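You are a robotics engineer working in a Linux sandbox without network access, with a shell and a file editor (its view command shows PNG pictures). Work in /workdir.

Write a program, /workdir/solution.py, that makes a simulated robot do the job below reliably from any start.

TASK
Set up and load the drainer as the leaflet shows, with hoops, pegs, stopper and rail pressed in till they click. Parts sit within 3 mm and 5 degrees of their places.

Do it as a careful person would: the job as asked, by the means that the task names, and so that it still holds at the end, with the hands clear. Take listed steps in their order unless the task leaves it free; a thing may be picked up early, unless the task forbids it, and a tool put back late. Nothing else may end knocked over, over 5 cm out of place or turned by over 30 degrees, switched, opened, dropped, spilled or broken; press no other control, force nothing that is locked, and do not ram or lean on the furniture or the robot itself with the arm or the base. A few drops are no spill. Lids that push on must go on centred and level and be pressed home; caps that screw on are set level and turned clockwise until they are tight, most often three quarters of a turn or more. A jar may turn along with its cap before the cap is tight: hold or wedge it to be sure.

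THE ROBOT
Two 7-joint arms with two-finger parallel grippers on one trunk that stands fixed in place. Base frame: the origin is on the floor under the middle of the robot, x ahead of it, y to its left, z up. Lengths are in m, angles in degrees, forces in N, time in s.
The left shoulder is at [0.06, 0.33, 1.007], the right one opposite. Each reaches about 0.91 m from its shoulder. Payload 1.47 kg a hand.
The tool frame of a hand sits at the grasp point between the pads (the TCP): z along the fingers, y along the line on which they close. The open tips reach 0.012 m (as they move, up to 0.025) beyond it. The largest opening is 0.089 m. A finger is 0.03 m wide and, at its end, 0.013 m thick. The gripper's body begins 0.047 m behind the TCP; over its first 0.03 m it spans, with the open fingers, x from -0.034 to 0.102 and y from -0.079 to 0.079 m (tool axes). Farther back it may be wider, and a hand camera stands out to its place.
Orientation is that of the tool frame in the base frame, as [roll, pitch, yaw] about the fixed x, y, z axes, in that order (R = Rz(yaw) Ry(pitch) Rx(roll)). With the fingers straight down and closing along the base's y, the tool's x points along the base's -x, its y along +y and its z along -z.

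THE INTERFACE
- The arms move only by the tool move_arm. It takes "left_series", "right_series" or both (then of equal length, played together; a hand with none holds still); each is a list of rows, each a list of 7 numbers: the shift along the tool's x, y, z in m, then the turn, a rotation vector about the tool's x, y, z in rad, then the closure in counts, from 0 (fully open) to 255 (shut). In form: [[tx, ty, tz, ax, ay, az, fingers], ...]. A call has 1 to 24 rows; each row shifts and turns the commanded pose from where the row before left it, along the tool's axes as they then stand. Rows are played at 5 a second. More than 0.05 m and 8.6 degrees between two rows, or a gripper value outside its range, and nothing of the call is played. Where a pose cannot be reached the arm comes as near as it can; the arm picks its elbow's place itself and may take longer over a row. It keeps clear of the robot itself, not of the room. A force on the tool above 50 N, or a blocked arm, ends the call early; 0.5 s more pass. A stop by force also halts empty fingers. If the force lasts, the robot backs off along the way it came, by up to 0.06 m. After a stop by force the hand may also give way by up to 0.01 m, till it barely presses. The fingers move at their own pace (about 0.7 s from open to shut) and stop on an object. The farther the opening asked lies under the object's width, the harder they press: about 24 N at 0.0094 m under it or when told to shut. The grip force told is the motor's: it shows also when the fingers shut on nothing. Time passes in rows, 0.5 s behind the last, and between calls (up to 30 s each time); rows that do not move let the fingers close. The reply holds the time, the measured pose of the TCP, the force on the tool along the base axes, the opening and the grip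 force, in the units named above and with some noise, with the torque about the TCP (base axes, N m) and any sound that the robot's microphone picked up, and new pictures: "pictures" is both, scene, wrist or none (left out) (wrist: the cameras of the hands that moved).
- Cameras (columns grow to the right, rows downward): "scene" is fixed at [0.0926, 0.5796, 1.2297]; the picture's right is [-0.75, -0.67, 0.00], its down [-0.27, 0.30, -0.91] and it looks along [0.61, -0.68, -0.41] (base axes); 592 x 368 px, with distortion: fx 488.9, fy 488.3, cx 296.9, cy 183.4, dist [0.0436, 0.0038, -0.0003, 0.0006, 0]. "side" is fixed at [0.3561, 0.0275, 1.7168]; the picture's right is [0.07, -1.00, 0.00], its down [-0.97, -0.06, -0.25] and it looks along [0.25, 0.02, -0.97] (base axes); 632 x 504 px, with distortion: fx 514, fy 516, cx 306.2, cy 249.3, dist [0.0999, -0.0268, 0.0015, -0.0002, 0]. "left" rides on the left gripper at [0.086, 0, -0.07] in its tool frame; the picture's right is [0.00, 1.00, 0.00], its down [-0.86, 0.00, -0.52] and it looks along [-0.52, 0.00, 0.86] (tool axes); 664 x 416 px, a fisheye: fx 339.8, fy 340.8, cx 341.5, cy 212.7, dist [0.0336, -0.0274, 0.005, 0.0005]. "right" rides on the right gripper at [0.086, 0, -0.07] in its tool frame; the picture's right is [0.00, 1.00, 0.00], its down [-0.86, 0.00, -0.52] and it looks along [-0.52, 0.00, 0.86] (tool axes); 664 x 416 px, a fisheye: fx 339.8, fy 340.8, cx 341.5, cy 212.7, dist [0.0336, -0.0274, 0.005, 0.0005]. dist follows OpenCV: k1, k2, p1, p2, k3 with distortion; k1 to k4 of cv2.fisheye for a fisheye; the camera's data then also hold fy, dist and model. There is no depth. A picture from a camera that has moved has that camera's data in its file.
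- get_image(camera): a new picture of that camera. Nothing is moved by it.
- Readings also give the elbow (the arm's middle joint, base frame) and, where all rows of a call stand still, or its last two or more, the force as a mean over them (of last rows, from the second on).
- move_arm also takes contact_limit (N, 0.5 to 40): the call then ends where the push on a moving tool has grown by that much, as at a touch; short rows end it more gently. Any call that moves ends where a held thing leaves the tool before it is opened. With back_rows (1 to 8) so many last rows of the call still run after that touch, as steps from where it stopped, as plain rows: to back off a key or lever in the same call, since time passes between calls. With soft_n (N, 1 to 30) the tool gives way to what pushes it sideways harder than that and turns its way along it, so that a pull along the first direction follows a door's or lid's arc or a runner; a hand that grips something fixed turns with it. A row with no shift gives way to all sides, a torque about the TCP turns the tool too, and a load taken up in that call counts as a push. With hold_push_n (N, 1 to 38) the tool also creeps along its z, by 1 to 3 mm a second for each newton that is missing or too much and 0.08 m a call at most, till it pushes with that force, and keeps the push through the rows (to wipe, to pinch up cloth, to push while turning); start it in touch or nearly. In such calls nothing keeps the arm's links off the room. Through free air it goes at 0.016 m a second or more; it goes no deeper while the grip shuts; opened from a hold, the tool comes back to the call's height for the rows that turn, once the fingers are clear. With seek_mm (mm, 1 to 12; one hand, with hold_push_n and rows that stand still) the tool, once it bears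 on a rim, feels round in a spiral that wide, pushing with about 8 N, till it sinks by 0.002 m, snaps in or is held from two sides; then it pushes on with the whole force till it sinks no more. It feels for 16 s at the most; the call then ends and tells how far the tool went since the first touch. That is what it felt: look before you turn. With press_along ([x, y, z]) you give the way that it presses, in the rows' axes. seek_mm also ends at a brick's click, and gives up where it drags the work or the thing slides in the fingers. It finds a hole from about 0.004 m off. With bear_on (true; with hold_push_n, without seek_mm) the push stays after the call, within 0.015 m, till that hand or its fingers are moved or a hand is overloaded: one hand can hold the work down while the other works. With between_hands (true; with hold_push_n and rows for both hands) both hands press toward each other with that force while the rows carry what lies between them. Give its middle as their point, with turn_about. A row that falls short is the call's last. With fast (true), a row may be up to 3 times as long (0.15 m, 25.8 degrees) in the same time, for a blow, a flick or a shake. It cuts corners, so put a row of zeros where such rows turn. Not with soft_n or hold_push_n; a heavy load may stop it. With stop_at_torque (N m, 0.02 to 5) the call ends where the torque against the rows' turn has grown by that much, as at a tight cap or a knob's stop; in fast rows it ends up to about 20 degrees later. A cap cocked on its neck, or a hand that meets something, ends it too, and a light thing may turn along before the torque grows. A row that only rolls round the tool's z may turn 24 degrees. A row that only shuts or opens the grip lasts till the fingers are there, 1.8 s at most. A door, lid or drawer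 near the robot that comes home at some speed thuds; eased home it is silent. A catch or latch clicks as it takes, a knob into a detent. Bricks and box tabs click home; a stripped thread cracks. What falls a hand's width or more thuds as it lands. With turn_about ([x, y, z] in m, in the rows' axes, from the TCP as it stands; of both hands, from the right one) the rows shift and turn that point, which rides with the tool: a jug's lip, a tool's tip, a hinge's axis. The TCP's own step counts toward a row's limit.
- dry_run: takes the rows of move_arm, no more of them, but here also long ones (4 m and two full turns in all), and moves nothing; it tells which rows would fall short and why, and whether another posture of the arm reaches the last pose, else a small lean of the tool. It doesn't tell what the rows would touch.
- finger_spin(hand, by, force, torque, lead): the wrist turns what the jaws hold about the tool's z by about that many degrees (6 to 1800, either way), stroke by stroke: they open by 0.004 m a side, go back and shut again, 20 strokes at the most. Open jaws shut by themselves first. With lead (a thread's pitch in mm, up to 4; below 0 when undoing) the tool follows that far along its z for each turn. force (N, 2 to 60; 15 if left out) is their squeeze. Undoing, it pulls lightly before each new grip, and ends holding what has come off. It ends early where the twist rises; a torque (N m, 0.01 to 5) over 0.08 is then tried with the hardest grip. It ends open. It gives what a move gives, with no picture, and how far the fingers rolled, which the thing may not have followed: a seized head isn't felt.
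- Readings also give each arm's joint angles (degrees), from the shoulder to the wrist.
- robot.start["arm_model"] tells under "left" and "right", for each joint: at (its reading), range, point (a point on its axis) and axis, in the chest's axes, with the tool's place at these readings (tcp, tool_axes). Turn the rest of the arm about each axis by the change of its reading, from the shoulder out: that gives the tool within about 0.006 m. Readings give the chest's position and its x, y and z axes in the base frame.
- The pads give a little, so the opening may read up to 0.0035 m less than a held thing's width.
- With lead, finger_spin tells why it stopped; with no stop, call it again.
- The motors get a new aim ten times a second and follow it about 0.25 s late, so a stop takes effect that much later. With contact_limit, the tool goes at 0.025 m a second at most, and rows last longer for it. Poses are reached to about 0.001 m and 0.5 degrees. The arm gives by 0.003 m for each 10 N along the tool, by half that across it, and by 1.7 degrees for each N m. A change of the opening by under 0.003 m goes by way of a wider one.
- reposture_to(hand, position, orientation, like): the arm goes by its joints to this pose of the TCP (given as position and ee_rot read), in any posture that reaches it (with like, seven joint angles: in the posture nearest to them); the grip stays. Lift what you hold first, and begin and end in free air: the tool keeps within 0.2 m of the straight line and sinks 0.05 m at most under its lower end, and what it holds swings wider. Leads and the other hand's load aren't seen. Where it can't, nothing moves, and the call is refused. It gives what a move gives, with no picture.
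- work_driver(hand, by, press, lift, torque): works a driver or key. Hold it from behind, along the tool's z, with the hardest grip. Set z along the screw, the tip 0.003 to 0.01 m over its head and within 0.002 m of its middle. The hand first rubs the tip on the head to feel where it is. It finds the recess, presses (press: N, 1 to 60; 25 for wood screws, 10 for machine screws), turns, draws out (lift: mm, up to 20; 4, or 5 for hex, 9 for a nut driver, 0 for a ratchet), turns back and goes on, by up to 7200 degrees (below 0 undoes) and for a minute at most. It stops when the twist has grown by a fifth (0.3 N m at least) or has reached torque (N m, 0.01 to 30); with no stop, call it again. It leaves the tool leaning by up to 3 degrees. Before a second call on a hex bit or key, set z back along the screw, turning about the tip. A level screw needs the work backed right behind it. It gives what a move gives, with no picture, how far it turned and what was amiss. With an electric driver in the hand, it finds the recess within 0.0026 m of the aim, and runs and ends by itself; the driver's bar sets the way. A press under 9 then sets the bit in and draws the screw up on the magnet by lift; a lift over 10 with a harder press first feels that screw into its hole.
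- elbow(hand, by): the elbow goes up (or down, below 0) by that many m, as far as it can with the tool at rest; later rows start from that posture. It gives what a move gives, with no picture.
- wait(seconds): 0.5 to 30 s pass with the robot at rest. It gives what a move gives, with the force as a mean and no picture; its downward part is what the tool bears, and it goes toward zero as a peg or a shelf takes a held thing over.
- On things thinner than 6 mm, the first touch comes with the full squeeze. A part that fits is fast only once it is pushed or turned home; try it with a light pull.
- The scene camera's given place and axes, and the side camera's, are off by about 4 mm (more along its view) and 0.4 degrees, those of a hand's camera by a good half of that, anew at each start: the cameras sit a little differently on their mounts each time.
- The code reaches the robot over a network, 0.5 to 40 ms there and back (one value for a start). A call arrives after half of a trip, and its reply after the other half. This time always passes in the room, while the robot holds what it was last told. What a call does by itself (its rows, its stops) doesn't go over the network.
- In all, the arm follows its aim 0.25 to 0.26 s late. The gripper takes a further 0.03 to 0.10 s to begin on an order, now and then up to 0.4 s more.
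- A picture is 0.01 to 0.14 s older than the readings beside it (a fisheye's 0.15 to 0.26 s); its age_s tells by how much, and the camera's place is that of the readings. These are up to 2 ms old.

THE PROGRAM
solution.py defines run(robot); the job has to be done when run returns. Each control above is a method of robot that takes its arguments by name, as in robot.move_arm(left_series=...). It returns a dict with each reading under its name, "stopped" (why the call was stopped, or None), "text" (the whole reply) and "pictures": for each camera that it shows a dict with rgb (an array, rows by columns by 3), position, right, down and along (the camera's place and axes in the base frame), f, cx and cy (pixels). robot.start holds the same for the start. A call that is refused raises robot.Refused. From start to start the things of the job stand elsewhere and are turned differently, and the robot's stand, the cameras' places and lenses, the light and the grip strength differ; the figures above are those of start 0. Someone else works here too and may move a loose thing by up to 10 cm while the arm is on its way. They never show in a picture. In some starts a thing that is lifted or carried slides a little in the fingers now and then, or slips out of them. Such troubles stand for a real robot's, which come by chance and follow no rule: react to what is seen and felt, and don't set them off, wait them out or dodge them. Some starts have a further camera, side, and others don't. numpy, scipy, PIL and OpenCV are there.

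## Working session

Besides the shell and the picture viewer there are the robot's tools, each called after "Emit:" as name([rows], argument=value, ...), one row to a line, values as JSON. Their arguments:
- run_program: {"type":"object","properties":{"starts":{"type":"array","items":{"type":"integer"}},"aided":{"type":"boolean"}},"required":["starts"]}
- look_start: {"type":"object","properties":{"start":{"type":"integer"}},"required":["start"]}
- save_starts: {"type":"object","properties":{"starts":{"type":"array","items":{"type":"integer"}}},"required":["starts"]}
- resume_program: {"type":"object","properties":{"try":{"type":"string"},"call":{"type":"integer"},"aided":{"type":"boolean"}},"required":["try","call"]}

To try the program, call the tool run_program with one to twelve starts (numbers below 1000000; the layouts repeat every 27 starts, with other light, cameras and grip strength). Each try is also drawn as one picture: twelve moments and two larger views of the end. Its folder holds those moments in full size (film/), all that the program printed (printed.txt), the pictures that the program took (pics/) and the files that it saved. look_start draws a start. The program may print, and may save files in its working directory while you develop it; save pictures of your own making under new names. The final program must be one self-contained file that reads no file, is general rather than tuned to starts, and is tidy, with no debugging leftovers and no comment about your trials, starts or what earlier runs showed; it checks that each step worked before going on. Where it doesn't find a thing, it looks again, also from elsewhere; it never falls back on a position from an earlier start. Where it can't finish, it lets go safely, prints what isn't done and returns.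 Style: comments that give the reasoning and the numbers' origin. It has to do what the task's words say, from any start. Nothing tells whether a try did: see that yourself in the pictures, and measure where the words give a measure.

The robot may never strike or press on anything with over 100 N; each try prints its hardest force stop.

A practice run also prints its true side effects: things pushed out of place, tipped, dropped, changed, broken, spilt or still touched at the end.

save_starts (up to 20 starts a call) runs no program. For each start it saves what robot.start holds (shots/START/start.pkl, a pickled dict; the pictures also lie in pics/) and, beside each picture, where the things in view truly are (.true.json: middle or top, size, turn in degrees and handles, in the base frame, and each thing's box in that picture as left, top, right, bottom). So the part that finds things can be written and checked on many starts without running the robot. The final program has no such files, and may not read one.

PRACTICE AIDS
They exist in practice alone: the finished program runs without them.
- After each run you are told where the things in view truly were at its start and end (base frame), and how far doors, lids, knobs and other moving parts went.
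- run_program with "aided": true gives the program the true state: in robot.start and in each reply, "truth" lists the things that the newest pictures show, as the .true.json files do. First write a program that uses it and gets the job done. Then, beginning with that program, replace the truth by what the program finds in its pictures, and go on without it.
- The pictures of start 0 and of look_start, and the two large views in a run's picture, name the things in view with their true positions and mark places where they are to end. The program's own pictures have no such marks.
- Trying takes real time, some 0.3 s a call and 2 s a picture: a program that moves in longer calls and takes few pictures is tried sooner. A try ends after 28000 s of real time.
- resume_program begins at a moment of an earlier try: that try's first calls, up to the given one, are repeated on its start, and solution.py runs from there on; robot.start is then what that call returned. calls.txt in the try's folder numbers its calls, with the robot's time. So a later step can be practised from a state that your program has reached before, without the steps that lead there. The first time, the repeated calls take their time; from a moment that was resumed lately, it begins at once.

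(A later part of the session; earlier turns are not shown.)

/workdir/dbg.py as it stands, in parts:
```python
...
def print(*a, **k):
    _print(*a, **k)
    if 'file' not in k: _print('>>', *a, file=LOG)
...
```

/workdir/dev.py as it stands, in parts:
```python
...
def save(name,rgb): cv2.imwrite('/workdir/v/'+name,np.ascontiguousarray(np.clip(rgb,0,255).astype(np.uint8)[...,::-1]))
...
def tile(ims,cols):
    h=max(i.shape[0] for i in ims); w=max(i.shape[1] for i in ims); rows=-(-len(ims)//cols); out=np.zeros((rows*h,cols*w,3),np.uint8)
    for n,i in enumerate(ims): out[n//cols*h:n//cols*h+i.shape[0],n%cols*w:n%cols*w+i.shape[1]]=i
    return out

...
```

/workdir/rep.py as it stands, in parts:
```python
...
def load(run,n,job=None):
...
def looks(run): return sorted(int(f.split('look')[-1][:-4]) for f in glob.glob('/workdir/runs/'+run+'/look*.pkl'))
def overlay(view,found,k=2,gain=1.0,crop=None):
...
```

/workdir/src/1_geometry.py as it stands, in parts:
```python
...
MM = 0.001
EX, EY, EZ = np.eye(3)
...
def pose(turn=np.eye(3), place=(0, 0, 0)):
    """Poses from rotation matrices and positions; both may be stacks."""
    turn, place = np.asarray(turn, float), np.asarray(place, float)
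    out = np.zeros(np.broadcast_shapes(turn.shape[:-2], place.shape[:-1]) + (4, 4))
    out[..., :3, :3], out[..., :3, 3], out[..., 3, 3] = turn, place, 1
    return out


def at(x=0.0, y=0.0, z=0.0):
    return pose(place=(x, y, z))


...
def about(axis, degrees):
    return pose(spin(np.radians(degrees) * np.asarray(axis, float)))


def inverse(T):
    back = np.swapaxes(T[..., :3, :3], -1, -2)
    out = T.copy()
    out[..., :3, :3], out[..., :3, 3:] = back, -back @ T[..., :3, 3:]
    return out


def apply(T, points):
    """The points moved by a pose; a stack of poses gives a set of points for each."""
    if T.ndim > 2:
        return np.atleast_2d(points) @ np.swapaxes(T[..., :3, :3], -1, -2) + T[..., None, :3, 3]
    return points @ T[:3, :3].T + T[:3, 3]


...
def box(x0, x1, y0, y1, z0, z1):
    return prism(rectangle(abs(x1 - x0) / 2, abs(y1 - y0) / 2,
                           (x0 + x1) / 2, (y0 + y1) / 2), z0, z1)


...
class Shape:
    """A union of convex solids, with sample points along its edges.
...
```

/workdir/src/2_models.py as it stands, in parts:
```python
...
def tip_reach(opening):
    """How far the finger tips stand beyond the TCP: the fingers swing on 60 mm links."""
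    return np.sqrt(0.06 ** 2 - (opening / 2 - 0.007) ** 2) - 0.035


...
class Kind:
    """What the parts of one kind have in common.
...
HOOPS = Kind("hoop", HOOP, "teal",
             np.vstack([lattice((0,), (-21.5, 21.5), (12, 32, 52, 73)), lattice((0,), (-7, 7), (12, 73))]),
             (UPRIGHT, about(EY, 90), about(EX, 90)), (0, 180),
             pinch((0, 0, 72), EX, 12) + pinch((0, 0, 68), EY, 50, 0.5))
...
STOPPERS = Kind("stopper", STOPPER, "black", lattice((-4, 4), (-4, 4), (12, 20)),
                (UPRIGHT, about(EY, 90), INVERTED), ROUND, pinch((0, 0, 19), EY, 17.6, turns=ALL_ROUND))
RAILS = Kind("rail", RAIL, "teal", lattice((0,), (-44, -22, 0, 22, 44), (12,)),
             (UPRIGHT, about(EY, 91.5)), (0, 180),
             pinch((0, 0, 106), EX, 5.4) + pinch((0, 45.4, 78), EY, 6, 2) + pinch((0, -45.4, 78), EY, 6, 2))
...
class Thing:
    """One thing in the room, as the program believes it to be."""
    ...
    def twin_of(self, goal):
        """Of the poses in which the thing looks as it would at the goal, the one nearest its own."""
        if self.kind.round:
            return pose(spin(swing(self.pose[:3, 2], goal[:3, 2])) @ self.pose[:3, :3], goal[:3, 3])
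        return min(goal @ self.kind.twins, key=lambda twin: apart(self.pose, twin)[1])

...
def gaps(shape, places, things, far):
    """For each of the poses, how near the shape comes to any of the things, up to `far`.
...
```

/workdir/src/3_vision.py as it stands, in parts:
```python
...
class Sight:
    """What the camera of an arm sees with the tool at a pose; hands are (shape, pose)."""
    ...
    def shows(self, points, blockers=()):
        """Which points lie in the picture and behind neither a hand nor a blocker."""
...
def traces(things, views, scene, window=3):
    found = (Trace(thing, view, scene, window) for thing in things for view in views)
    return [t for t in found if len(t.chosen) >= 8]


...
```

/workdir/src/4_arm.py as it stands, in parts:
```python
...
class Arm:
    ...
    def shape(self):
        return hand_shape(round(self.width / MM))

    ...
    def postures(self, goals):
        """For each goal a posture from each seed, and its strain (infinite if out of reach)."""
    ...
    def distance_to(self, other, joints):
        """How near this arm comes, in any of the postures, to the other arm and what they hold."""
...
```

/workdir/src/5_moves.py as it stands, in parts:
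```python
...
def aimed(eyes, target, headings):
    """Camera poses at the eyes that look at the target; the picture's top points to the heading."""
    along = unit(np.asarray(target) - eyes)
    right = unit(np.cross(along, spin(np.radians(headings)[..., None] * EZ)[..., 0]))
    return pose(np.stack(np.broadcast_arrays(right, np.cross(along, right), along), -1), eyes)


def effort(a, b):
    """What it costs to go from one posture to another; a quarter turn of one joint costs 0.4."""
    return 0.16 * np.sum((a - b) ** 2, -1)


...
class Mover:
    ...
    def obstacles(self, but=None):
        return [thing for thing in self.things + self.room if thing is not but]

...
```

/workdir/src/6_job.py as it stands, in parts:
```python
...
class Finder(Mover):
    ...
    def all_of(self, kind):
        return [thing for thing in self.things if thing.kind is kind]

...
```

```bash
cd /workdir && grep -n "== step" runs/012_start1/log.txt && awk '/== step 2/{f=1} /== step 3/{f=0} /== step 5/{f=1} f' runs/012_start1/log.txt | grep -v "n1 c4.0" | cut -c1-150 | head -190
```

```text
44:== step 0 hoop call 24 t55
75:== step 1 hoop call 45 t121
106:== step 2 hoop call 66 t160
206:== step 2 hoop call 137 t295
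237:== step 3 peg call 158 t331
270:== step 4 peg call 181 t364
302:== step 5 stopper call 203 t394
311:== step 5 stopper call 206 t403
415:== step 5 stopper call 281 t567
== step 2 hoop call 66 t160
   fetch hoop right cost 0.8 w50+12 z[ 0.01  0.17 -0.99] x[-0.01 -0.99 -0.17]
  #67 t163 move r n8  p[560.1 -44.6 900.4] F[-0.4  0.   0.6] w56.6  
  #68 t164 move r n2  p[559.6 -45.  899.9] F[ 0.3 -0.5 -0.1] w61.9  
  #69 t165 move r n1  p[559.7 -45.  900. ] F[ 0.4  0.  -0.5] w61.9  
      fit hoop w10 match 0.70 n[37] moved [ 0.5  0.5 -0.9] 0.7deg err[-0.2  0.2 -0.5] tilt 0.5/0
  #70 t168 move r n10 c4.0 p[561.2 -45.5 853.4] F[-0.4  0.7 -0.5] w61.9  
  #71 t169 move r n5 c4.0 p[560.2 -41.9 834.5] F[ 0.5 -0.3 -0.7] w61.9  
  #75 t173 move r n2  p[560.3 -41.6 829.6] F[-0.2  0.1 -0.3] w50.2  
  #76 t176 move r n14  p[699.1 -57.6 866.8] F[-0.6 -0.4 -0.6] w50.2  
  #77 t178 move l n1  p[ 662.4   96.6 1007.2] F[-1.3  0.1 -0.6] w18.7  
      fit hoop w10 match 0.64 n[66, 16] moved [-0.4 -0.4 -3.1] 6.0deg err[-0.1  0.6  3.2] tilt 6.1/1
      fit base w10 match 0.74 n[129, 74] moved [0.1 0.1 0.1] 0.3deg err[-0.4 -0.6  1.2] tilt 0.1/0
  #78 t179 move r n4 c4.0 p[700.7 -61.9 859.6] F[0.3 0.2 0.1] w50.2  
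  #81 t182 move r n11 c3 p[702.6 -60.5 855.9] F[ 0.4  0.2 -0.3] w50.2 STOP 4 touch
   lower False left 13.9
  #82 t189 move r n5 {'hold_push_n': 20, 'seek_mm': 3} p[705.  -65.6 845.2] F[-1.5 -1.   1.5] w50.2 STOP 5 (right hand): it sank and bears again, or i
   press False
  #83 t190 move r n3  p[704.9 -66.2 865.2] F[-0.8  0.3 -0.3] w50.2  
  #84 t191 move r n2  p[699.6 -57.  868.4] F[-0.2 -0.7 -0.6] w50.2  
  #85 t192 move l n1  p[ 662.4   96.7 1007.2] F[0.2 0.6 0.8] w18.7  
      fit hoop w10 match 0.62 n[69, 16] moved [-0.1 -0.4  1.9] 3.3deg err[-0.  -0.1  5.2] tilt 9.3/1
      fit base w10 match 0.74 n[127, 74] moved [0.1 0.2 0.1] 0.1deg err[-0.3 -0.3  1.3] tilt 0.2/0
  #86 t193 move r n5 c4.0 p[701.2 -62.4 857.4] F[-0.1 -0.9  0. ] w50.2  
  #88 t195 move r n11 c3 p[702.2 -63.7 855.3] F[-0.5 -0.5  0.5] w50.2 STOP 2 touch
   lower False left 15.3
  #89 t212 move r n5 {'hold_push_n': 20, 'seek_mm': 3} p[702.  -65.8 853.9] F[-1.1 -0.1  8.1] w50.2  
   press False
  #90 t213 move r n2  p[700.2 -65.9 861.2] F[-0.4  0.3 -0.1] w50.2  
  #91 t214 move r n2  p[699.7 -56.8 869. ] F[ 0.4  0.2 -0.6] w50.2  
  #92 t215 move l n1  p[ 662.4   96.7 1007.2] F[-0.1 -0.4 -0.3] w18.7  
      fit hoop w10 match 0.62 n[68, 16] moved [-0.  -0.6 -0.6] 0.5deg err[-0.8  0.   4.4] tilt 9.3/1
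      fit base w10 match 0.74 n[126, 72] moved [ 0.2 -0.2 -0.3] 0.1deg err[-0.1 -0.5  1.1] tilt 0.2/0
  #93 t216 move r n5 c4.0 p[702.4 -62.1 857.7] F[ 0.2  0.7 -0.5] w50.2  
  #96 t219 move r n11 c3 p[702.6 -62.9 854.6] F[0.5 0.2 0.3] w50.2 STOP 3 touch
   lower False left 14.2
  #97 t227 move r n5 {'hold_push_n': 20, 'seek_mm': 3} p[702.1 -64.9 844.3] F[-0.7 -1.   2.9] w50.2 STOP 5 (right hand): it sank and bears again, or i
   press False
  #98 t228 move r n3  p[702.1 -64.4 867.5] F[ 0.1 -1.1 -0.4] w50.2  
  #99 t229 move r n1  p[700.3 -58.9 869.5] F[ 0.8 -0.2 -0.9] w50.2  
  #100 t229 move l n1  p[ 662.3   97.  1007.1] F[ 0.  -1.   0.1] w18.7  
      fit hoop w10 match 0.62 n[68, 15] moved [-0.  -0.  -0.1] 0.3deg err[-0.5 -0.2  3.4] tilt 9.3/2
      fit base w10 match 0.74 n[126, 74] moved [ 0.1 -0.3  0.2] 0.1deg err[-0.9 -0.9  1.3] tilt 0.3/0
  #101 t231 move r n5 c4.0 p[700.2 -63.4 858.1] F[ 0.7  0.  -0.1] w50.2  
  #108 t237 move r n11 c3 p[701.8 -63.6 854.4] F[ 0.7 -0.1 -0.2] w50.2 STOP 3 touch
   lower False left 13.5
  #109 t254 move r n5 {'hold_push_n': 20, 'seek_mm': 3} p[701.9 -65.  853.5] F[-0.6  0.   7.2] w50.2  
   press False
  #110 t255 move r n2  p[700.2 -67.2 861.9] F[ 0.2 -0.7 -1.2] w50.2  
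  #111 t256 move r n2  p[699.8 -56.4 870.3] F[0.  0.9 0.3] w50.2  
  #112 t256 move l n1  p[ 662.4   96.6 1007.2] F[-0.4  0.1  0. ] w18.7  
      fit hoop w10 match 0.65 n[68, 17] moved [ 0.  -0.8 -0.7] 0.4deg err[-0.7  0.5  2.7] tilt 8.8/4
      fit base w10 match 0.73 n[127, 75] moved [-0.   0.3 -0. ] 0.3deg err[-1.  -0.5  1.3] tilt 0.6/0
  #113 t258 move r n5 c4.0 p[702.7 -61.3 858.7] F[-0.2  0.8  0.3] w50.2  
  #120 t264 move r n11 c3 p[703.  -62.1 854.5] F[-0.8 -0.3  0. ] w50.2 STOP 4 touch
   lower False left 12.6
  #121 t270 move r n5 {'hold_push_n': 20, 'seek_mm': 3} p[704.4 -67.3 843.7] F[-0.9  0.7  2.7] w50.2 STOP 5 (right hand): it sank and bears again, or 
   press False
  #122 t272 move r n3  p[704.5 -67.  868. ] F[-0.9  1.  -0.6] w50.2  
  #123 t273 move r n2  p[701.1 -56.7 871.8] F[ 0.3 -0.1 -0.3] w50.2  
  #124 t273 move l n1  p[ 662.4   96.7 1007.2] F[-0.3  0.2  0.2] w18.7  
      fit hoop w10 match 0.61 n[68, 16] moved [-0.  -0.3 -0.5] 0.8deg err[-0.  -0.5  2.6] tilt 9.4/4
      fit base w10 match 0.74 n[124, 74] moved [ 0.3 -0.2 -0.1] 0.3deg err[-0.7 -0.7  1.2] tilt 0.3/0
  #125 t276 move r n5 c4.0 p[700.5 -63.9 859.3] F[ 1.3  0.3 -0.6] w50.2  
  #128 t278 move r n11 c3 p[701.2 -63.  854.5] F[-0.2  0.4 -0.2] w50.2 STOP 4 touch
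   lower False left 12.4
  #129 t282 move r n5 {'hold_push_n': 20, 'seek_mm': 3} p[702.5 -65.  842.8] F[-0.9  0.5  1.5] w50.2 STOP 5 (right hand): it sank and bears again, or 
   press False
  #130 t283 move r n3  p[703.9 -64.5 871. ] F[-0.2 -0.6 -1.1] w50.2  
  #131 t284 move r n2  p[700.1 -56.5 871.8] F[-0.3  0.6 -0.1] w50.2  
>> hoop: the hoop will not go into its place
  #132 t289 move r n20  p[ 680.4 -351.5  854.4] F[ 0.1 -0.5 -0.3] w50.2  
  #133 t290 move r n3 c4.0 p[ 681.  -350.8  843.8] F[-0.2 -0.3  0. ] w50.2  
  #135 t293 move r n8 c3 p[ 679.4 -351.3  840.5] F[ 0.2 -0.3  0.2] w50.2 STOP 4 touch
   lower False left 6.9
  #136 t294 move r n2  p[ 679.1 -351.4  840. ] F[-0.6  0.2 -0.7] w57.6  
  #137 t295 move r n5  p[ 683.8 -359.8  908.9] F[-0.5 -0.3 -0.6] w57.6  
== step 2 hoop call 137 t295
   fetch hoop right cost 0.8 w50+12 z[-0.08  0.16 -0.98] x[ 0.49 -0.85 -0.18]
  #138 t298 move r n6  p[ 678.5 -350.6  906.5] F[1.1 1.1 0. ] w57.6  
  #139 t299 move r n2  p[ 678.5 -350.8  906.6] F[-0.3  0.3  0.4] w62.0  
  #140 t300 move r n1  p[ 678.5 -350.8  906.7] F[ 0.  -0.2  0.4] w62.0  
      fit hoop w10 match 0.59 n[42] moved [-0.8 -0.8 -0.2] 1.5deg err[ 0.8 -4.4  7.6] tilt 1.7/0
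  #141 t302 move r n9 c4.0 p[ 678.9 -352.8  863.1] F[-1.3  0.3 -0.5] w62.0  
  #142 t304 move r n5 c4.0 p[ 675.8 -350.4  842.3] F[ 0.  -1.  -0.1] w62.0  
  #144 t306 move r n2  p[ 676.4 -349.5  838.9] F[0.1 1.1 2.6] w49.6  
  #145 t311 move r n21  p[700.2 -59.  867.8] F[-0.6  0.  -1. ] w49.6  
  #146 t312 move l n1  p[ 662.4   96.6 1007.1] F[-0.2 -0.6 -0.1] w18.7  
      fit hoop w10 match 0.53 n[59, 18] moved [-0.3  4.5 -1.1] 2.0deg err[-0.1 -0.5  8.3] tilt 2.2/1
      fit base w10 match 0.73 n[136, 75] moved [0.1 0.1 0.2] 0.1deg err[-0.6 -0.6  1.4] tilt 0.4/0
  #147 t314 move r n2 c4.0 p[701.6 -59.4 858.4] F[-0.3  1.5  2.8] w49.6  
  #154 t320 move r n11 c3 p[701.6 -61.3 848.5] F[-1.7 -2.1  0.3] w49.6 STOP 6 touch
   lower False left 7.4
  #155 t328 move r n5 {'hold_push_n': 20, 'seek_mm': 3} p[701.8 -61.2 846.3] F[ 0.5 -2.1  0.3] w49.6 STOP 5 (right hand): it sank and bears again, or 
   press True
  #156 t329 move r n2  p[701.7 -61.  846.4] F[0.1 0.4 0.2] w55.8  
  #157 t330 move r n5  p[701.3 -65.1 915. ] F[ 0.8  0.3 -0.1] w55.8  
  #158 t331 move l n1  p[ 662.4   96.6 1007.1] F[0.5 0.3 0.3] w18.7  
      fit base w10 match 0.79 n[108, 99] moved [-0.2  0.8 -0.1] 0.5deg err[-0.9  0.1  1.2] tilt 0.1/0
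      fit hoop w10 match 0.78 n[35, 13] moved [-0.2  0.5 -7.7] 2.1deg err[-0.5  1.  -0.5] tilt 0.7/0
>> hoop: in place, 1.9 mm and 0.8 degrees off
== step 5 stopper call 203 t394
   fetch stopper right cost 1.0 w18+12 z[ 0.01 -0.01 -1.  ] x[ 1.   -0.    0.01]
  #204 t401 move r n14  p[ 616.7 -373.6  853. ] F[-0.6  0.  -0.2] w20.8  
  #205 t402 move r n2  p[ 616.8 -373.3  853. ] F[-0.4 -0.1  0.3] w29.6  
  #206 t403 move r n1  p[ 616.8 -373.3  853. ] F[-0.3 -0.1  1.2] w29.6  
      fit stopper w10 match 0.46 n[6] moved [ 1.1  0.2 -0. ] 0.1deg err[  1.1  -0.3 -10. ] tilt 0.5/0
      fit stopper w24 match 0.85 n[6] moved [-4.7  0.3  0.8] 0.2deg err[-4.8 -0.2 -9.2] tilt 0.6/0
      fit cup w10 match 0.94 n[9] moved [1.2 0.9 0. ] 0.6deg err[-0.3  0.7 -0.6] tilt 0.8/0
>> stopper: the stopper has shifted
== step 5 stopper call 206 t403
   fetch stopper right cost 0.9 w18+12 z[ 0.01 -0.01 -1.  ] x[1.   0.   0.01]
  #207 t407 move r n5  p[ 610.2 -370.6  853.9] F[-0.9  0.5  0. ] w29.6  
  #208 t408 move r n1  p[ 610.3 -370.6  853.8] F[0.4 0.1 0.6] w29.6  
      fit stopper w10 match 0.83 n[6] moved [ 0.4 -0.5  0. ] 0.1deg err[-4.4 -0.7 -9.2] tilt 0.5/0
  #209 t410 move r n10 c4.0 p[ 608.7 -369.1  807. ] F[-0.2  0.   0.4] w29.6  
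  #210 t412 move r n5 c4.0 p[ 610.8 -372.1  786.6] F[ 0.4 -0.4  0.2] w29.6  
  #216 t416 move r n2  p[ 610.  -371.   783.3] F[ 0.   0.4 -0.6] w18.0  
  #217 t421 move r n18  p[ 651.7 -178.4  824.4] F[ 0.2 -0.8 -0.7] w17.7  
  #218 t422 move l n1  p[ 662.4   96.6 1007.2] F[-0.8 -0.3 -0.1] w18.7  
      fit stopper w10 match 0.64 n[12, 1] moved [-0.6 -0.7  2.6] 2.9deg err[-5.2 -4.3 -7. ] tilt 2.4/1
      fit base w10 match 0.73 n[165, 97] moved [ 0.  -0.6 -0.9] 0.2deg err[0.1 0.4 0.1] tilt 0.6/0
  #219 t424 move r n3 c4.0 p[ 652.7 -178.6  812.9] F[-0.7 -0.7 -0.3] w17.7  
  #222 t427 move r n9 c3 p[ 652.4 -177.   799.5] F[-1.  -0.5  0.6] w17.7 STOP 8 touch
   lower True left 1.1
  #223 t429 move r n8 c13 p[ 652.3 -177.5  799.5] F[-0.3  0.5  0.7] w17.7 STOP 4 touch
  #224 t441 move r n5 {'hold_push_n': 20, 'seek_mm': 3} p[ 647.1 -181.5  794.1] F[-0.5 -0.5 -0.1] w17.7 STOP 5 (right hand): it sank and bears again, 
   press False
  #225 t442 move r n4  p[ 646.6 -181.6  824.3] F[0.1 0.5 0.8] w17.7  
  #226 t443 move r n1  p[ 651.9 -177.8  824.4] F[-0.7  0.1  0. ] w17.7  
  #227 t443 move l n1  p[ 662.4   96.6 1007.1] F[ 0.3  0.1 -0.4] w18.7  
      fit stopper w10 match 0.65 n[12, 1] moved [ 0.  -0.1 -0. ] 0.7deg err[-5.1 -3.7 -6.2] tilt 3.2/1
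      fit base w10 match 0.73 n[166, 100] moved [ 0.1  0.2 -0.1] 0.1deg err[ 0.2 -0.5 -0. ] tilt 0.6/0
  #228 t445 move r n3 c4.0 p[ 652.8 -177.8  811.9] F[ 0.1 -0.1  0.1] w17.7  
  #231 t448 move r n9 c3 p[ 653.2 -177.9  799.6] F[-0.2 -0.3  0.2] w17.7 STOP 6 touch
   lower True left 1.4
  #232 t450 move r n8 c13 p[ 653.7 -177.9  799.6] F[ 0.2 -0.8  2. ] w17.7 STOP 5 touch
  #233 t467 move r n5 {'hold_push_n': 20, 'seek_mm': 3} p[ 651.8 -180.7  799.2] F[ 2.5 -1.8  7.6] w17.7  
   press False
  #234 t468 move r n3  p[ 647.6 -180.3  817.6] F[ 0.5 -0.9  0.9] w17.7  
  #235 t469 move r n1  p[ 651.4 -177.   823.5] F[-0.3  0.8 -0.5] w17.7  
  #236 t469 move l n1  p[ 662.4   96.7 1007.1] F[-0.1  0.   0.5] w18.7  
      fit stopper w10 match 0.60 n[12, 1] moved [0.  0.  0.1] 0.1deg err[-5.5 -3.1 -6.2] tilt 3.3/1
      fit base w10 match 0.74 n[165, 100] moved [-0.3  0.3  0.2] 0.1deg err[-0.1 -0.2  0.2] tilt 0.6/0
  #237 t471 move r n3 c4.0 p[ 653.4 -177.7  812.4] F[ 0.1  0.4 -0.2] w17.7  
  #240 t474 move r n9 c3 p[ 654.  -177.5  799.7] F[ 0.2 -0.1  0.7] w17.7 STOP 6 touch
   lower True left 1.4
  #241 t476 move r n8 c13 p[ 654.5 -177.5  799.5] F[-0.3 -0.6  0.6] w17.7 STOP 5 touch
  #242 t493 move r n5 {'hold_push_n': 20, 'seek_mm': 3} p[ 654.9 -181.3  799.2] F[2.5 4.2 6.3] w17.7  
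   press False
  #243 t494 move r n3  p[ 652.6 -185.3  817.8] F[-0.4 -0.2 -0.2] w17.7  
  #244 t494 move r n1  p[ 652.  -178.   822.7] F[ 1.3 -0.3  0.2] w17.7  
  #245 t495 move l n1  p[ 662.3   96.6 1007.1] F[-0.6  0.5 -0.1] w18.7  
      fit stopper w10 match 0.58 n[12, 1] moved [-0.3 -0.2 -0.3] 0.4deg err[-5.5 -3.6 -6.9] tilt 3.5/1
      fit base w10 match 0.73 n[164, 99] moved [ 0.2 -0.2 -0. ] 0.1deg err[ 0.1 -0.4  0.2] tilt 0.6/0
  #246 t497 move r n3 c4.0 p[ 652.2 -177.1  811.9] F[ 0.7 -0.6 -0.7] w17.7  
  #251 t501 move r n9 c3 p[ 652.  -176.9  799.6] F[1.5 0.2 0. ] w17.7 STOP 6 touch
   lower True left 1.0
  #252 t503 move r n8 c13 p[ 652.4 -176.9  799.5] F[ 0.2 -0.2  0.6] w17.7 STOP 5 touch
  #253 t510 move r n5 {'hold_push_n': 20, 'seek_mm': 3} p[ 647.2 -180.9  794.3] F[-0.4 -0.7  0.6] w17.7 STOP 5 (right hand): it sank and bears again, 
   press False
  #254 t511 move r n3  p[ 647.3 -180.9  822.7] F[ 0.   0.4 -0.7] w17.7  
  #255 t512 move r n1  p[ 652.  -178.3  823.3] F[-0.2  0.2  0.4] w17.7  
  #256 t512 move l n1  p[ 662.4   96.6 1007.1] F[1.  0.5 0.2] w18.7  
      fit stopper w10 match 0.61 n[12, 1] moved [0.2 0.1 0.2] 0.2deg err[-5.1 -3.2 -6.1] tilt 3.4/1
      fit base w10 match 0.73 n[166, 100] moved [0.2 0.2 0.2] 0.1deg err[ 0.3 -0.2  0.4] tilt 0.6/0
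  #257 t514 move r n3 c4.0 p[ 655.1 -176.4  811.1] F[ 0.1  0.4 -0.3] w17.7  
  #262 t518 move r n9 c3 p[ 655.3 -177.7  799.6] F[-0.1  0.1  0.3] w17.7 STOP 7 touch
   lower True left 1.0
  #263 t520 move r n8 c13 p[ 655.4 -177.5  799.5] F[-1.1 -0.1  1.2] w17.7 STOP 5 touch
  #264 t537 move r n5 {'hold_push_n': 20, 'seek_mm': 3} p[ 656.3 -180.2  799.2] F[1.3 4.  7.3] w17.7  
   press False
  #265 t538 move r n3  p[ 655.2 -184.3  817.4] F[0.2 0.  0.5] w17.7  
  #266 t539 move r n1  p[ 651.1 -178.9  823. ] F[ 0.6 -0.1 -0.1] w17.7  
  #267 t540 move l n1  p[ 662.4   96.6 1007.1] F[-0.2  1.   0.4] w18.7  
      fit stopper w10 match 0.66 n[12, 1] moved [-0.2 -0.2 -0.2] 0.3deg err[-6.  -4.3 -6.9] tilt 3.3/1
      fit base w10 match 0.73 n[165, 99] moved [-0.3 -0.2 -0.4] 0.1deg err[ 0.  -0.4 -0.1] tilt 0.6/0
  #268 t541 move r n3 c4.0 p[ 651.8 -178.8  812.2] F[-0.1  0.1 -0.4] w17.7  
  #270 t544 move r n9 c3 p[ 652.  -177.3  799.6] F[ 0.1 -0.2 -0.9] w17.7 STOP 7 touch
   lower True left 1.2
  #271 t545 move r n8 c13 p[ 652.5 -177.1  799.6] F[-1.   0.   0.6] w17.7 STOP 5 touch
  #272 t555 move r n5 {'hold_push_n': 20, 'seek_mm': 3} p[ 647.1 -180.8  794.3] F[ 1.5 -1.2  2. ] w17.7 STOP 5 (right hand): it sank and bears again, 
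   press False
  #273 t556 move r n3  p[ 647.1 -180.7  822.3] F[-0.6  0.2  0.1] w17.7  
  #274 t557 move r n1  p[ 651.9 -178.7  822.7] F[0.3 0.4 0. ] w17.7  
>> stopper: the stopper will not go into its place
  #275 t559 move r n9  p[ 578.1 -244.7  811.2] F[ 0.6 -0.3  0.2] w17.7  
  #276 t560 move r n3 c4.0 p[ 580.7 -243.3  801.1] F[ 0.4  1.1 -1.1] w17.7  
  #279 t564 move r n8 c3 p[ 580.1 -244.6  783.8] F[-0.2  0.8  0.1] w17.7 STOP 8 touch
   lower True left -6.6
```

```bash
cd /workdir && export OMP_NUM_THREADS=1 OPENBLAS_NUM_THREADS=1; python3 - <<'EOF'
from rep import *
ims=[]
for run,n,kind,k,c in (('012_start1',69,HOOPS,4,75),('012_start1',77,HOOPS,3,100),('012_start3',192,STOPPERS,6,50),('012_start3',207,STOPPERS,6,50),('012_start3',227,RAILS,2,150)):
    j,V,tr=load(run,n); a=V[0].arm; h=min(j.all_of(kind),key=lambda t:np.linalg.norm(t.middle-a.pose[:3,3]))
    if not a.load: h.pose=pose(h.twin_of(at()@about(EZ,-90))[:3,:3],h.pose[:3,3])
    F=traces([h],V,j.things)
    ims+=[overlay(v,F,k,gain=1.3,crop=(h.middle,c)) for v in V]
save('a.png',tile(ims,4))
EOF
```

```text
(no output)
```

View /workdir/v/a.png

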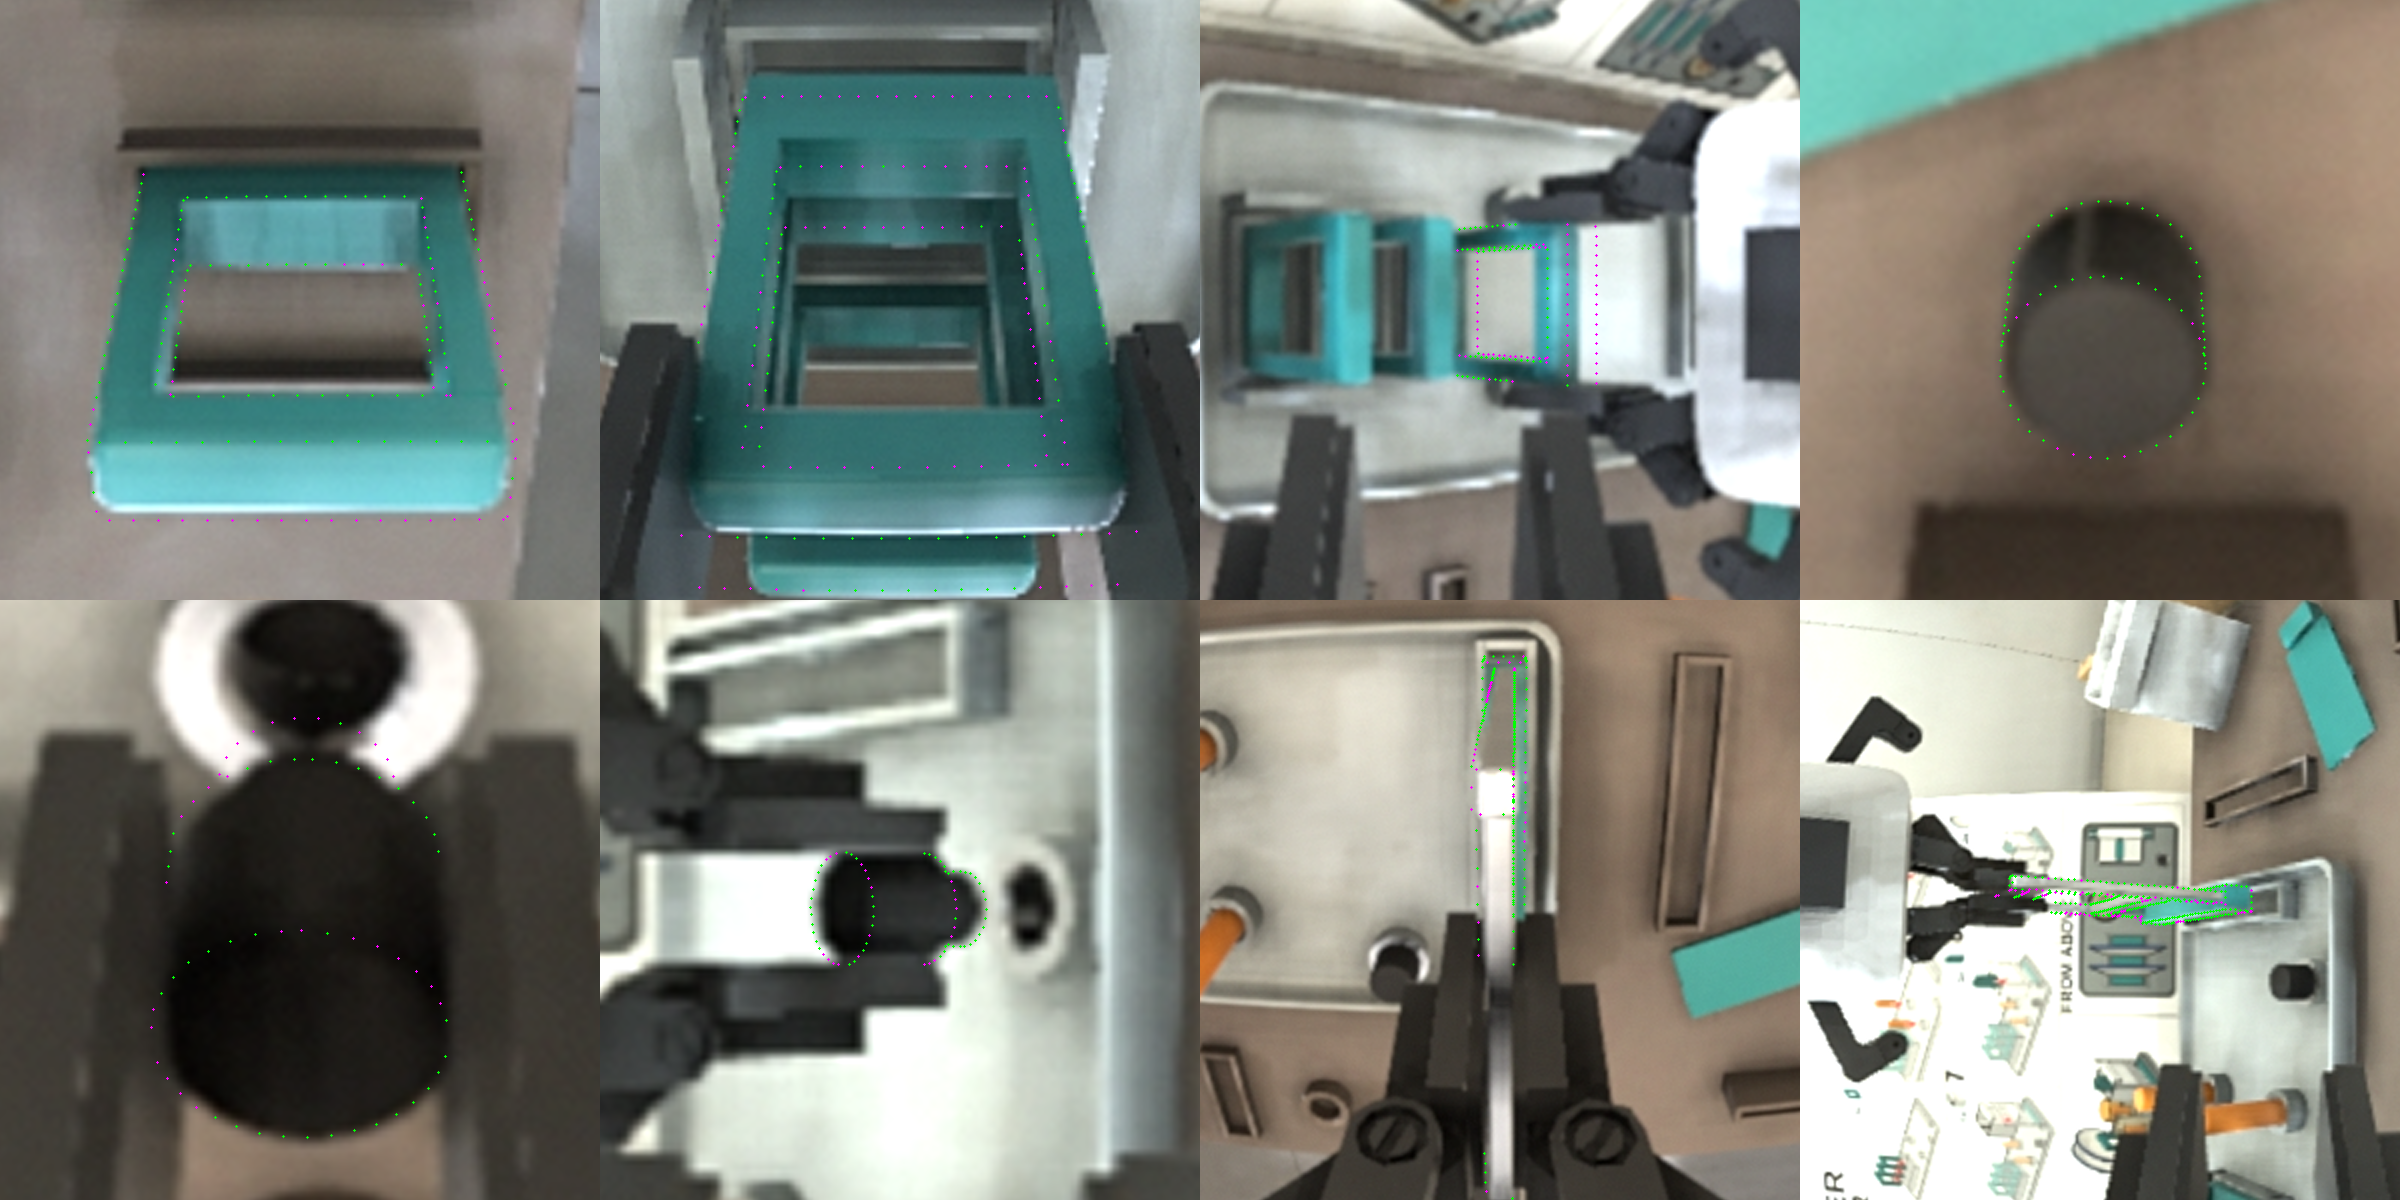

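```bash
cd /workdir && export OMP_NUM_THREADS=1 OPENBLAS_NUM_THREADS=1; python3 - <<'EOF'
from rep import *
ims=[]
for run,n in (('012_start3',4),('012_start0',16),('012_start3',192),('012_start1',69)):
    L=looks(run); n=min(L,key=lambda x:abs(x-n))
    j,V,tr=load(run,n); j2,_,_=load(run,L[10]); a=V[0].arm; a.mount=j2.arms[a.side=='right'].mount
    half=a.width/2/MM; tip=tip_reach(a.width)/MM; print(half,tip)
    sh=Shape([box(-15,15,s*half,s*(half+7),tip-38,tip) for s in (1,-1)],spacing=1.5); k=Kind('f',sh,'black',())
    th=Thing(k,a.pose); V[0].hands=[]
    F=traces([th],V,[]); im=overlay(V[0],F,3,gain=2.0); ims.append(im[200*3:,100*3:580*3])
save('a.png',tile(ims,1)[:1300]); save('b.png',tile(ims,1)[1296:])
EOF
```

```text
44.55 11.797409116317533
44.55 11.797409116317533
14.749999999999998 24.497373891626513
30.95 20.01270307847088
```

View /workdir/v/a.png

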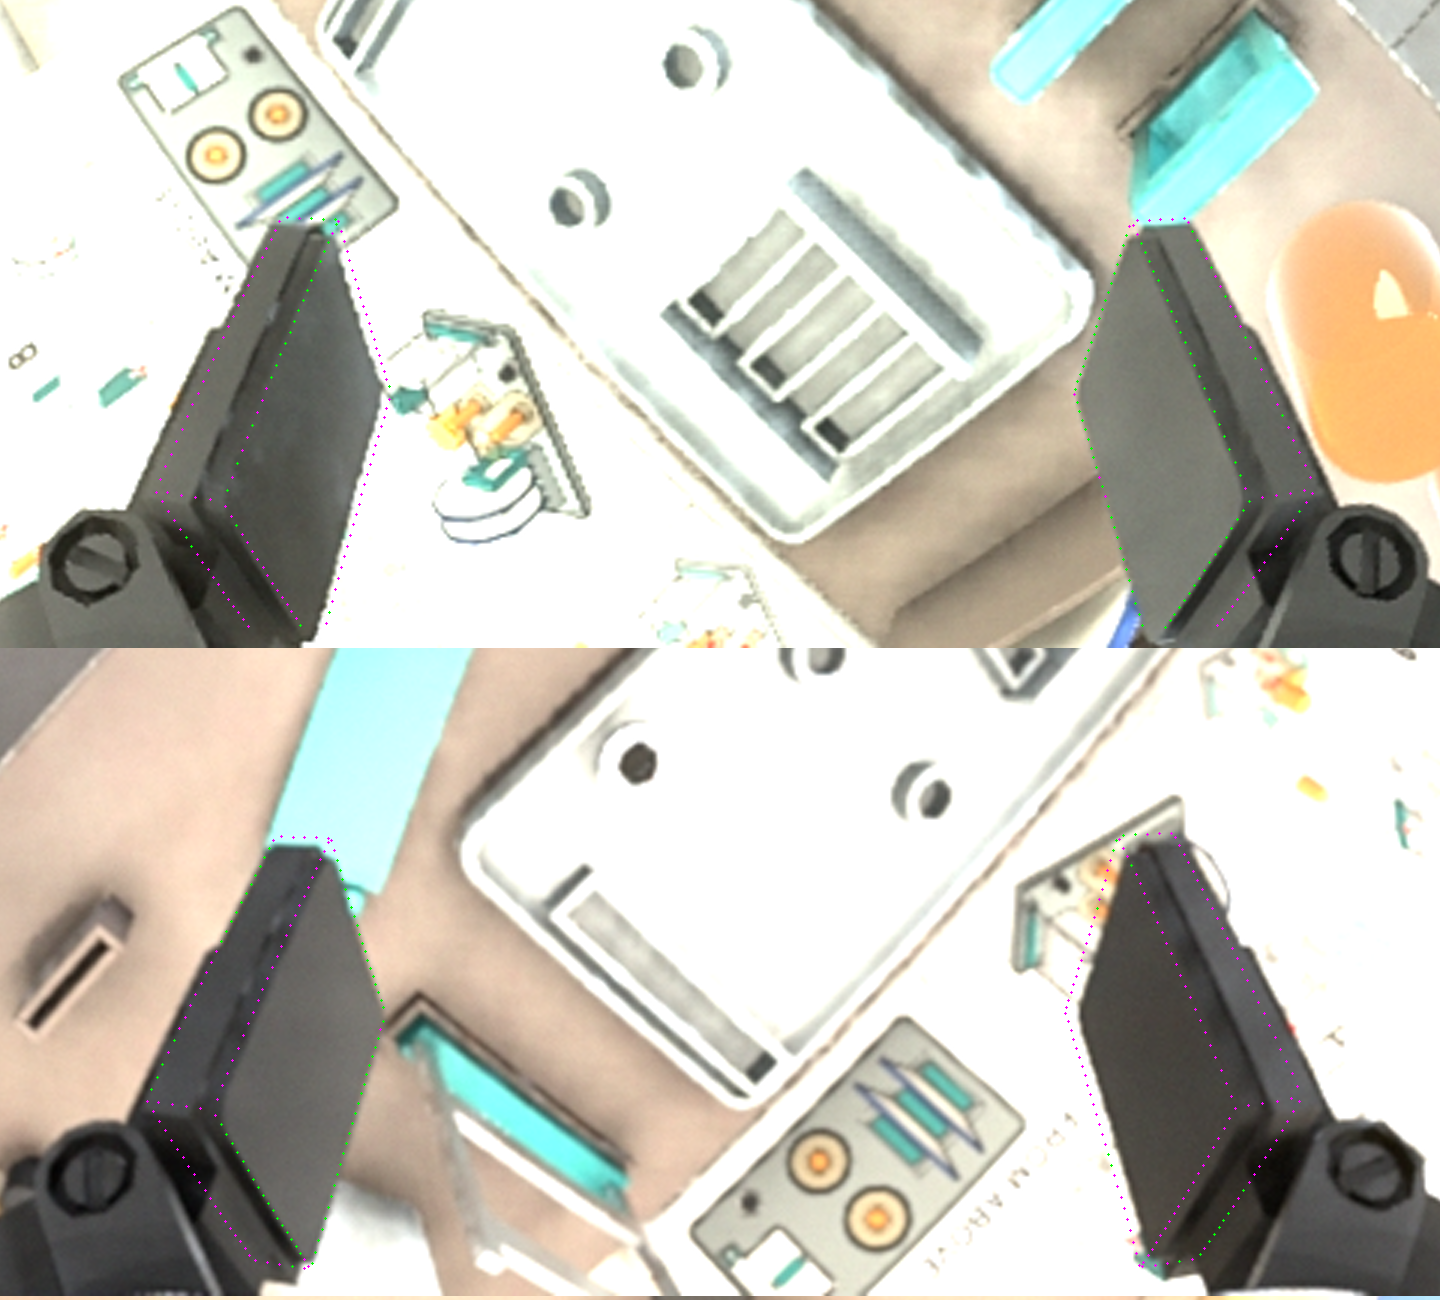

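View /workdir/v/b.png

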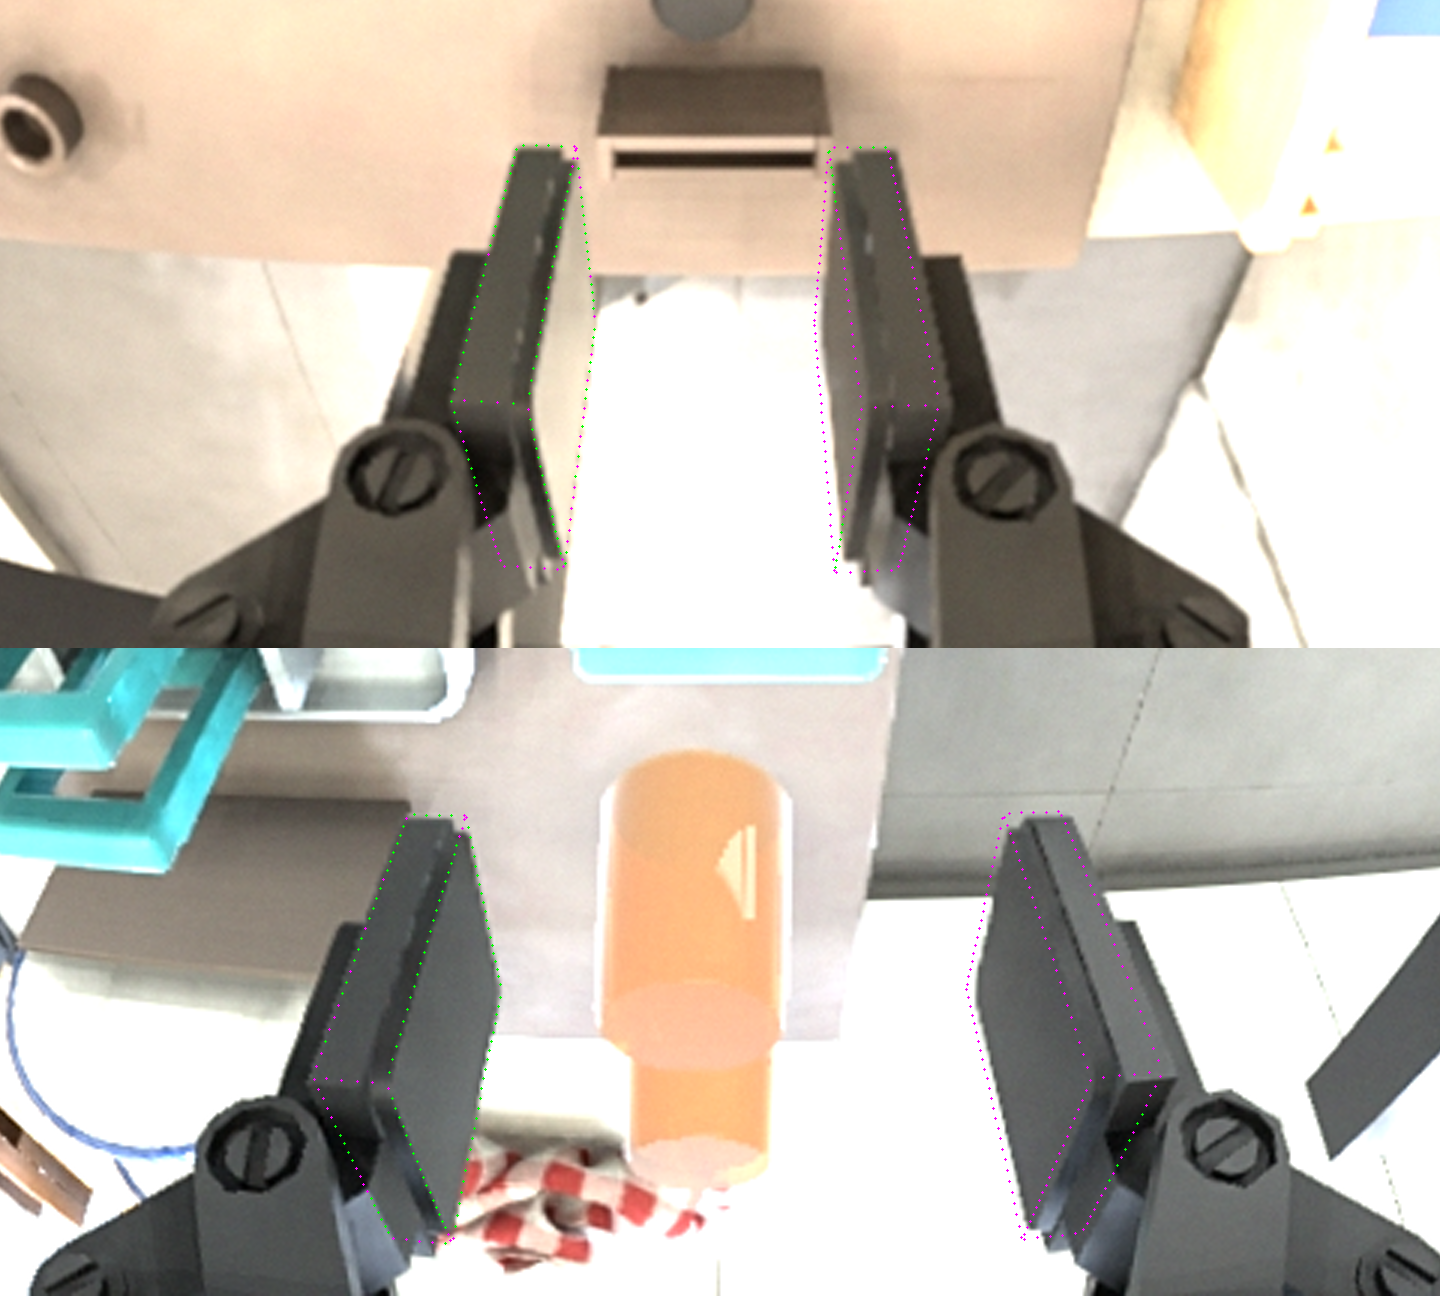

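```bash
cd /workdir && export OMP_NUM_THREADS=1 OPENBLAS_NUM_THREADS=1; python3 - <<'EOF'
from rep import *
j,V,tr=load('012_start0',35); L,R=j.arms; th=L.load
points=apply(th.pose,th.shape.points[::len(th.shape.points)//60]); target=points.mean(0)
print(np.degrees(R.joints), R.pose[:3,3], np.degrees(R.limits).T)
ways=[(h,s,d,(about(EZ,h)@about(EY,s))[:3,2]) for h in range(0,360,30) for s in (15,35,55,70) for d in (0.24,0.32,0.4)]
rows=[]
for h,s,d,w in ways:
    tools=aimed((target+w*d)[None],target,np.arange(0,360,30))@inverse(R.mount); P,S=R.postures(tools); C=0.6*S+2*effort(P,R.joints)
    for i in range(12):
        k=C[i].argmin()
        if np.isfinite(C[i,k]): rows.append((h,s,d,i*30,tools[i][2,2],S[i,k],effort(P[i,k],R.joints),R.distance_to(L,P[i,k]),gaps(R.shape,tools[i:i+1],j.obstacles(),0.04)[0],Sight(R,tools[i],[(R.shape,tools[i]),(L.shape,L.pose)]).shows(points,[(t.shape,t.pose) for t in j.things if t is not th]).mean()))
A=np.array(rows); ok=(A[:,7]>0.03)&(A[:,8]>=0.03)&(A[:,9]>0.3); print(len(A),(A[:,7]>0.03).sum(),(A[:,8]>=0.03).sum(),ok.sum())
B=A[ok]; print(B[np.argsort(B[:,5]*0.6+2*B[:,6])][:25])
EOF
```

```text
[ 17.4  -1.2 -13.3 126.9 -22.4  32.1  83.9] [ 0.6  -0.32  0.97] [[-175. -116. -175.   -3. -175.  -95. -175.]
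 [ 175.  118.  175.  181.  175.  178.  175.]]
517 152 413 113
[[240.    55.     0.4  270.    -0.79   0.     0.09   0.09   0.04   0.75]
 [270.    35.     0.4  330.    -0.83   0.     0.17   0.04   0.04   0.48]
 [240.    55.     0.4  240.    -0.91   0.02   0.24   0.1    0.04   0.75]
 [240.    70.     0.32 270.    -0.54   0.02   0.3    0.05   0.04   0.77]
 [240.    70.     0.4  240.    -0.78   0.12   0.28   0.12   0.04   0.77]
 [270.    55.     0.4  300.    -0.79   0.06   0.31   0.09   0.04   0.87]
 [270.    35.     0.4  300.    -0.94   0.04   0.32   0.04   0.04   0.48]
 [240.    70.     0.32 240.    -0.78   0.12   0.31   0.05   0.04   0.77]
 [240.    35.     0.4   30.    -0.46   0.21   0.29   0.05   0.04   0.48]
 [240.    55.     0.4  330.    -0.49   0.15   0.31   0.1    0.04   0.75]
 [240.    70.     0.4  270.    -0.54   0.27   0.29   0.12   0.04   0.77]
 [240.    55.     0.4    0.    -0.36   0.23   0.38   0.11   0.04   0.75]
 [240.    55.     0.32   0.    -0.36   0.01   0.45   0.04   0.04   0.74]
 [240.    70.     0.32 300.    -0.39   0.04   0.46   0.05   0.04   0.77]
 [270.    70.     0.32 270.    -0.78   0.07   0.49   0.05   0.04   0.87]
 [270.    70.     0.4  270.    -0.78   0.07   0.5    0.12   0.04   0.87]
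 [270.    35.     0.4    0.    -0.7    0.06   0.53   0.05   0.04   0.48]
 [210.    35.     0.4   60.    -0.46   0.26   0.47   0.04   0.04   0.49]
 [240.    70.     0.4  300.    -0.39   0.37   0.44   0.13   0.04   0.77]
 [240.    55.     0.4  300.    -0.62   0.58   0.42   0.1    0.04   0.75]
 [240.    70.     0.4  210.    -0.54   0.17   0.6    0.12   0.04   0.77]
 [150.    70.     0.32  90.    -0.39   0.4    0.55   0.03   0.04   0.74]
 [150.    70.     0.4   60.    -0.29   0.37   0.57   0.03   0.04   0.74]
 [150.    70.     0.32  60.    -0.29   0.44   0.56   0.05   0.04   0.74]
 [270.    55.     0.4  270.    -0.91   0.42   0.58   0.1    0.04   0.87]]
```

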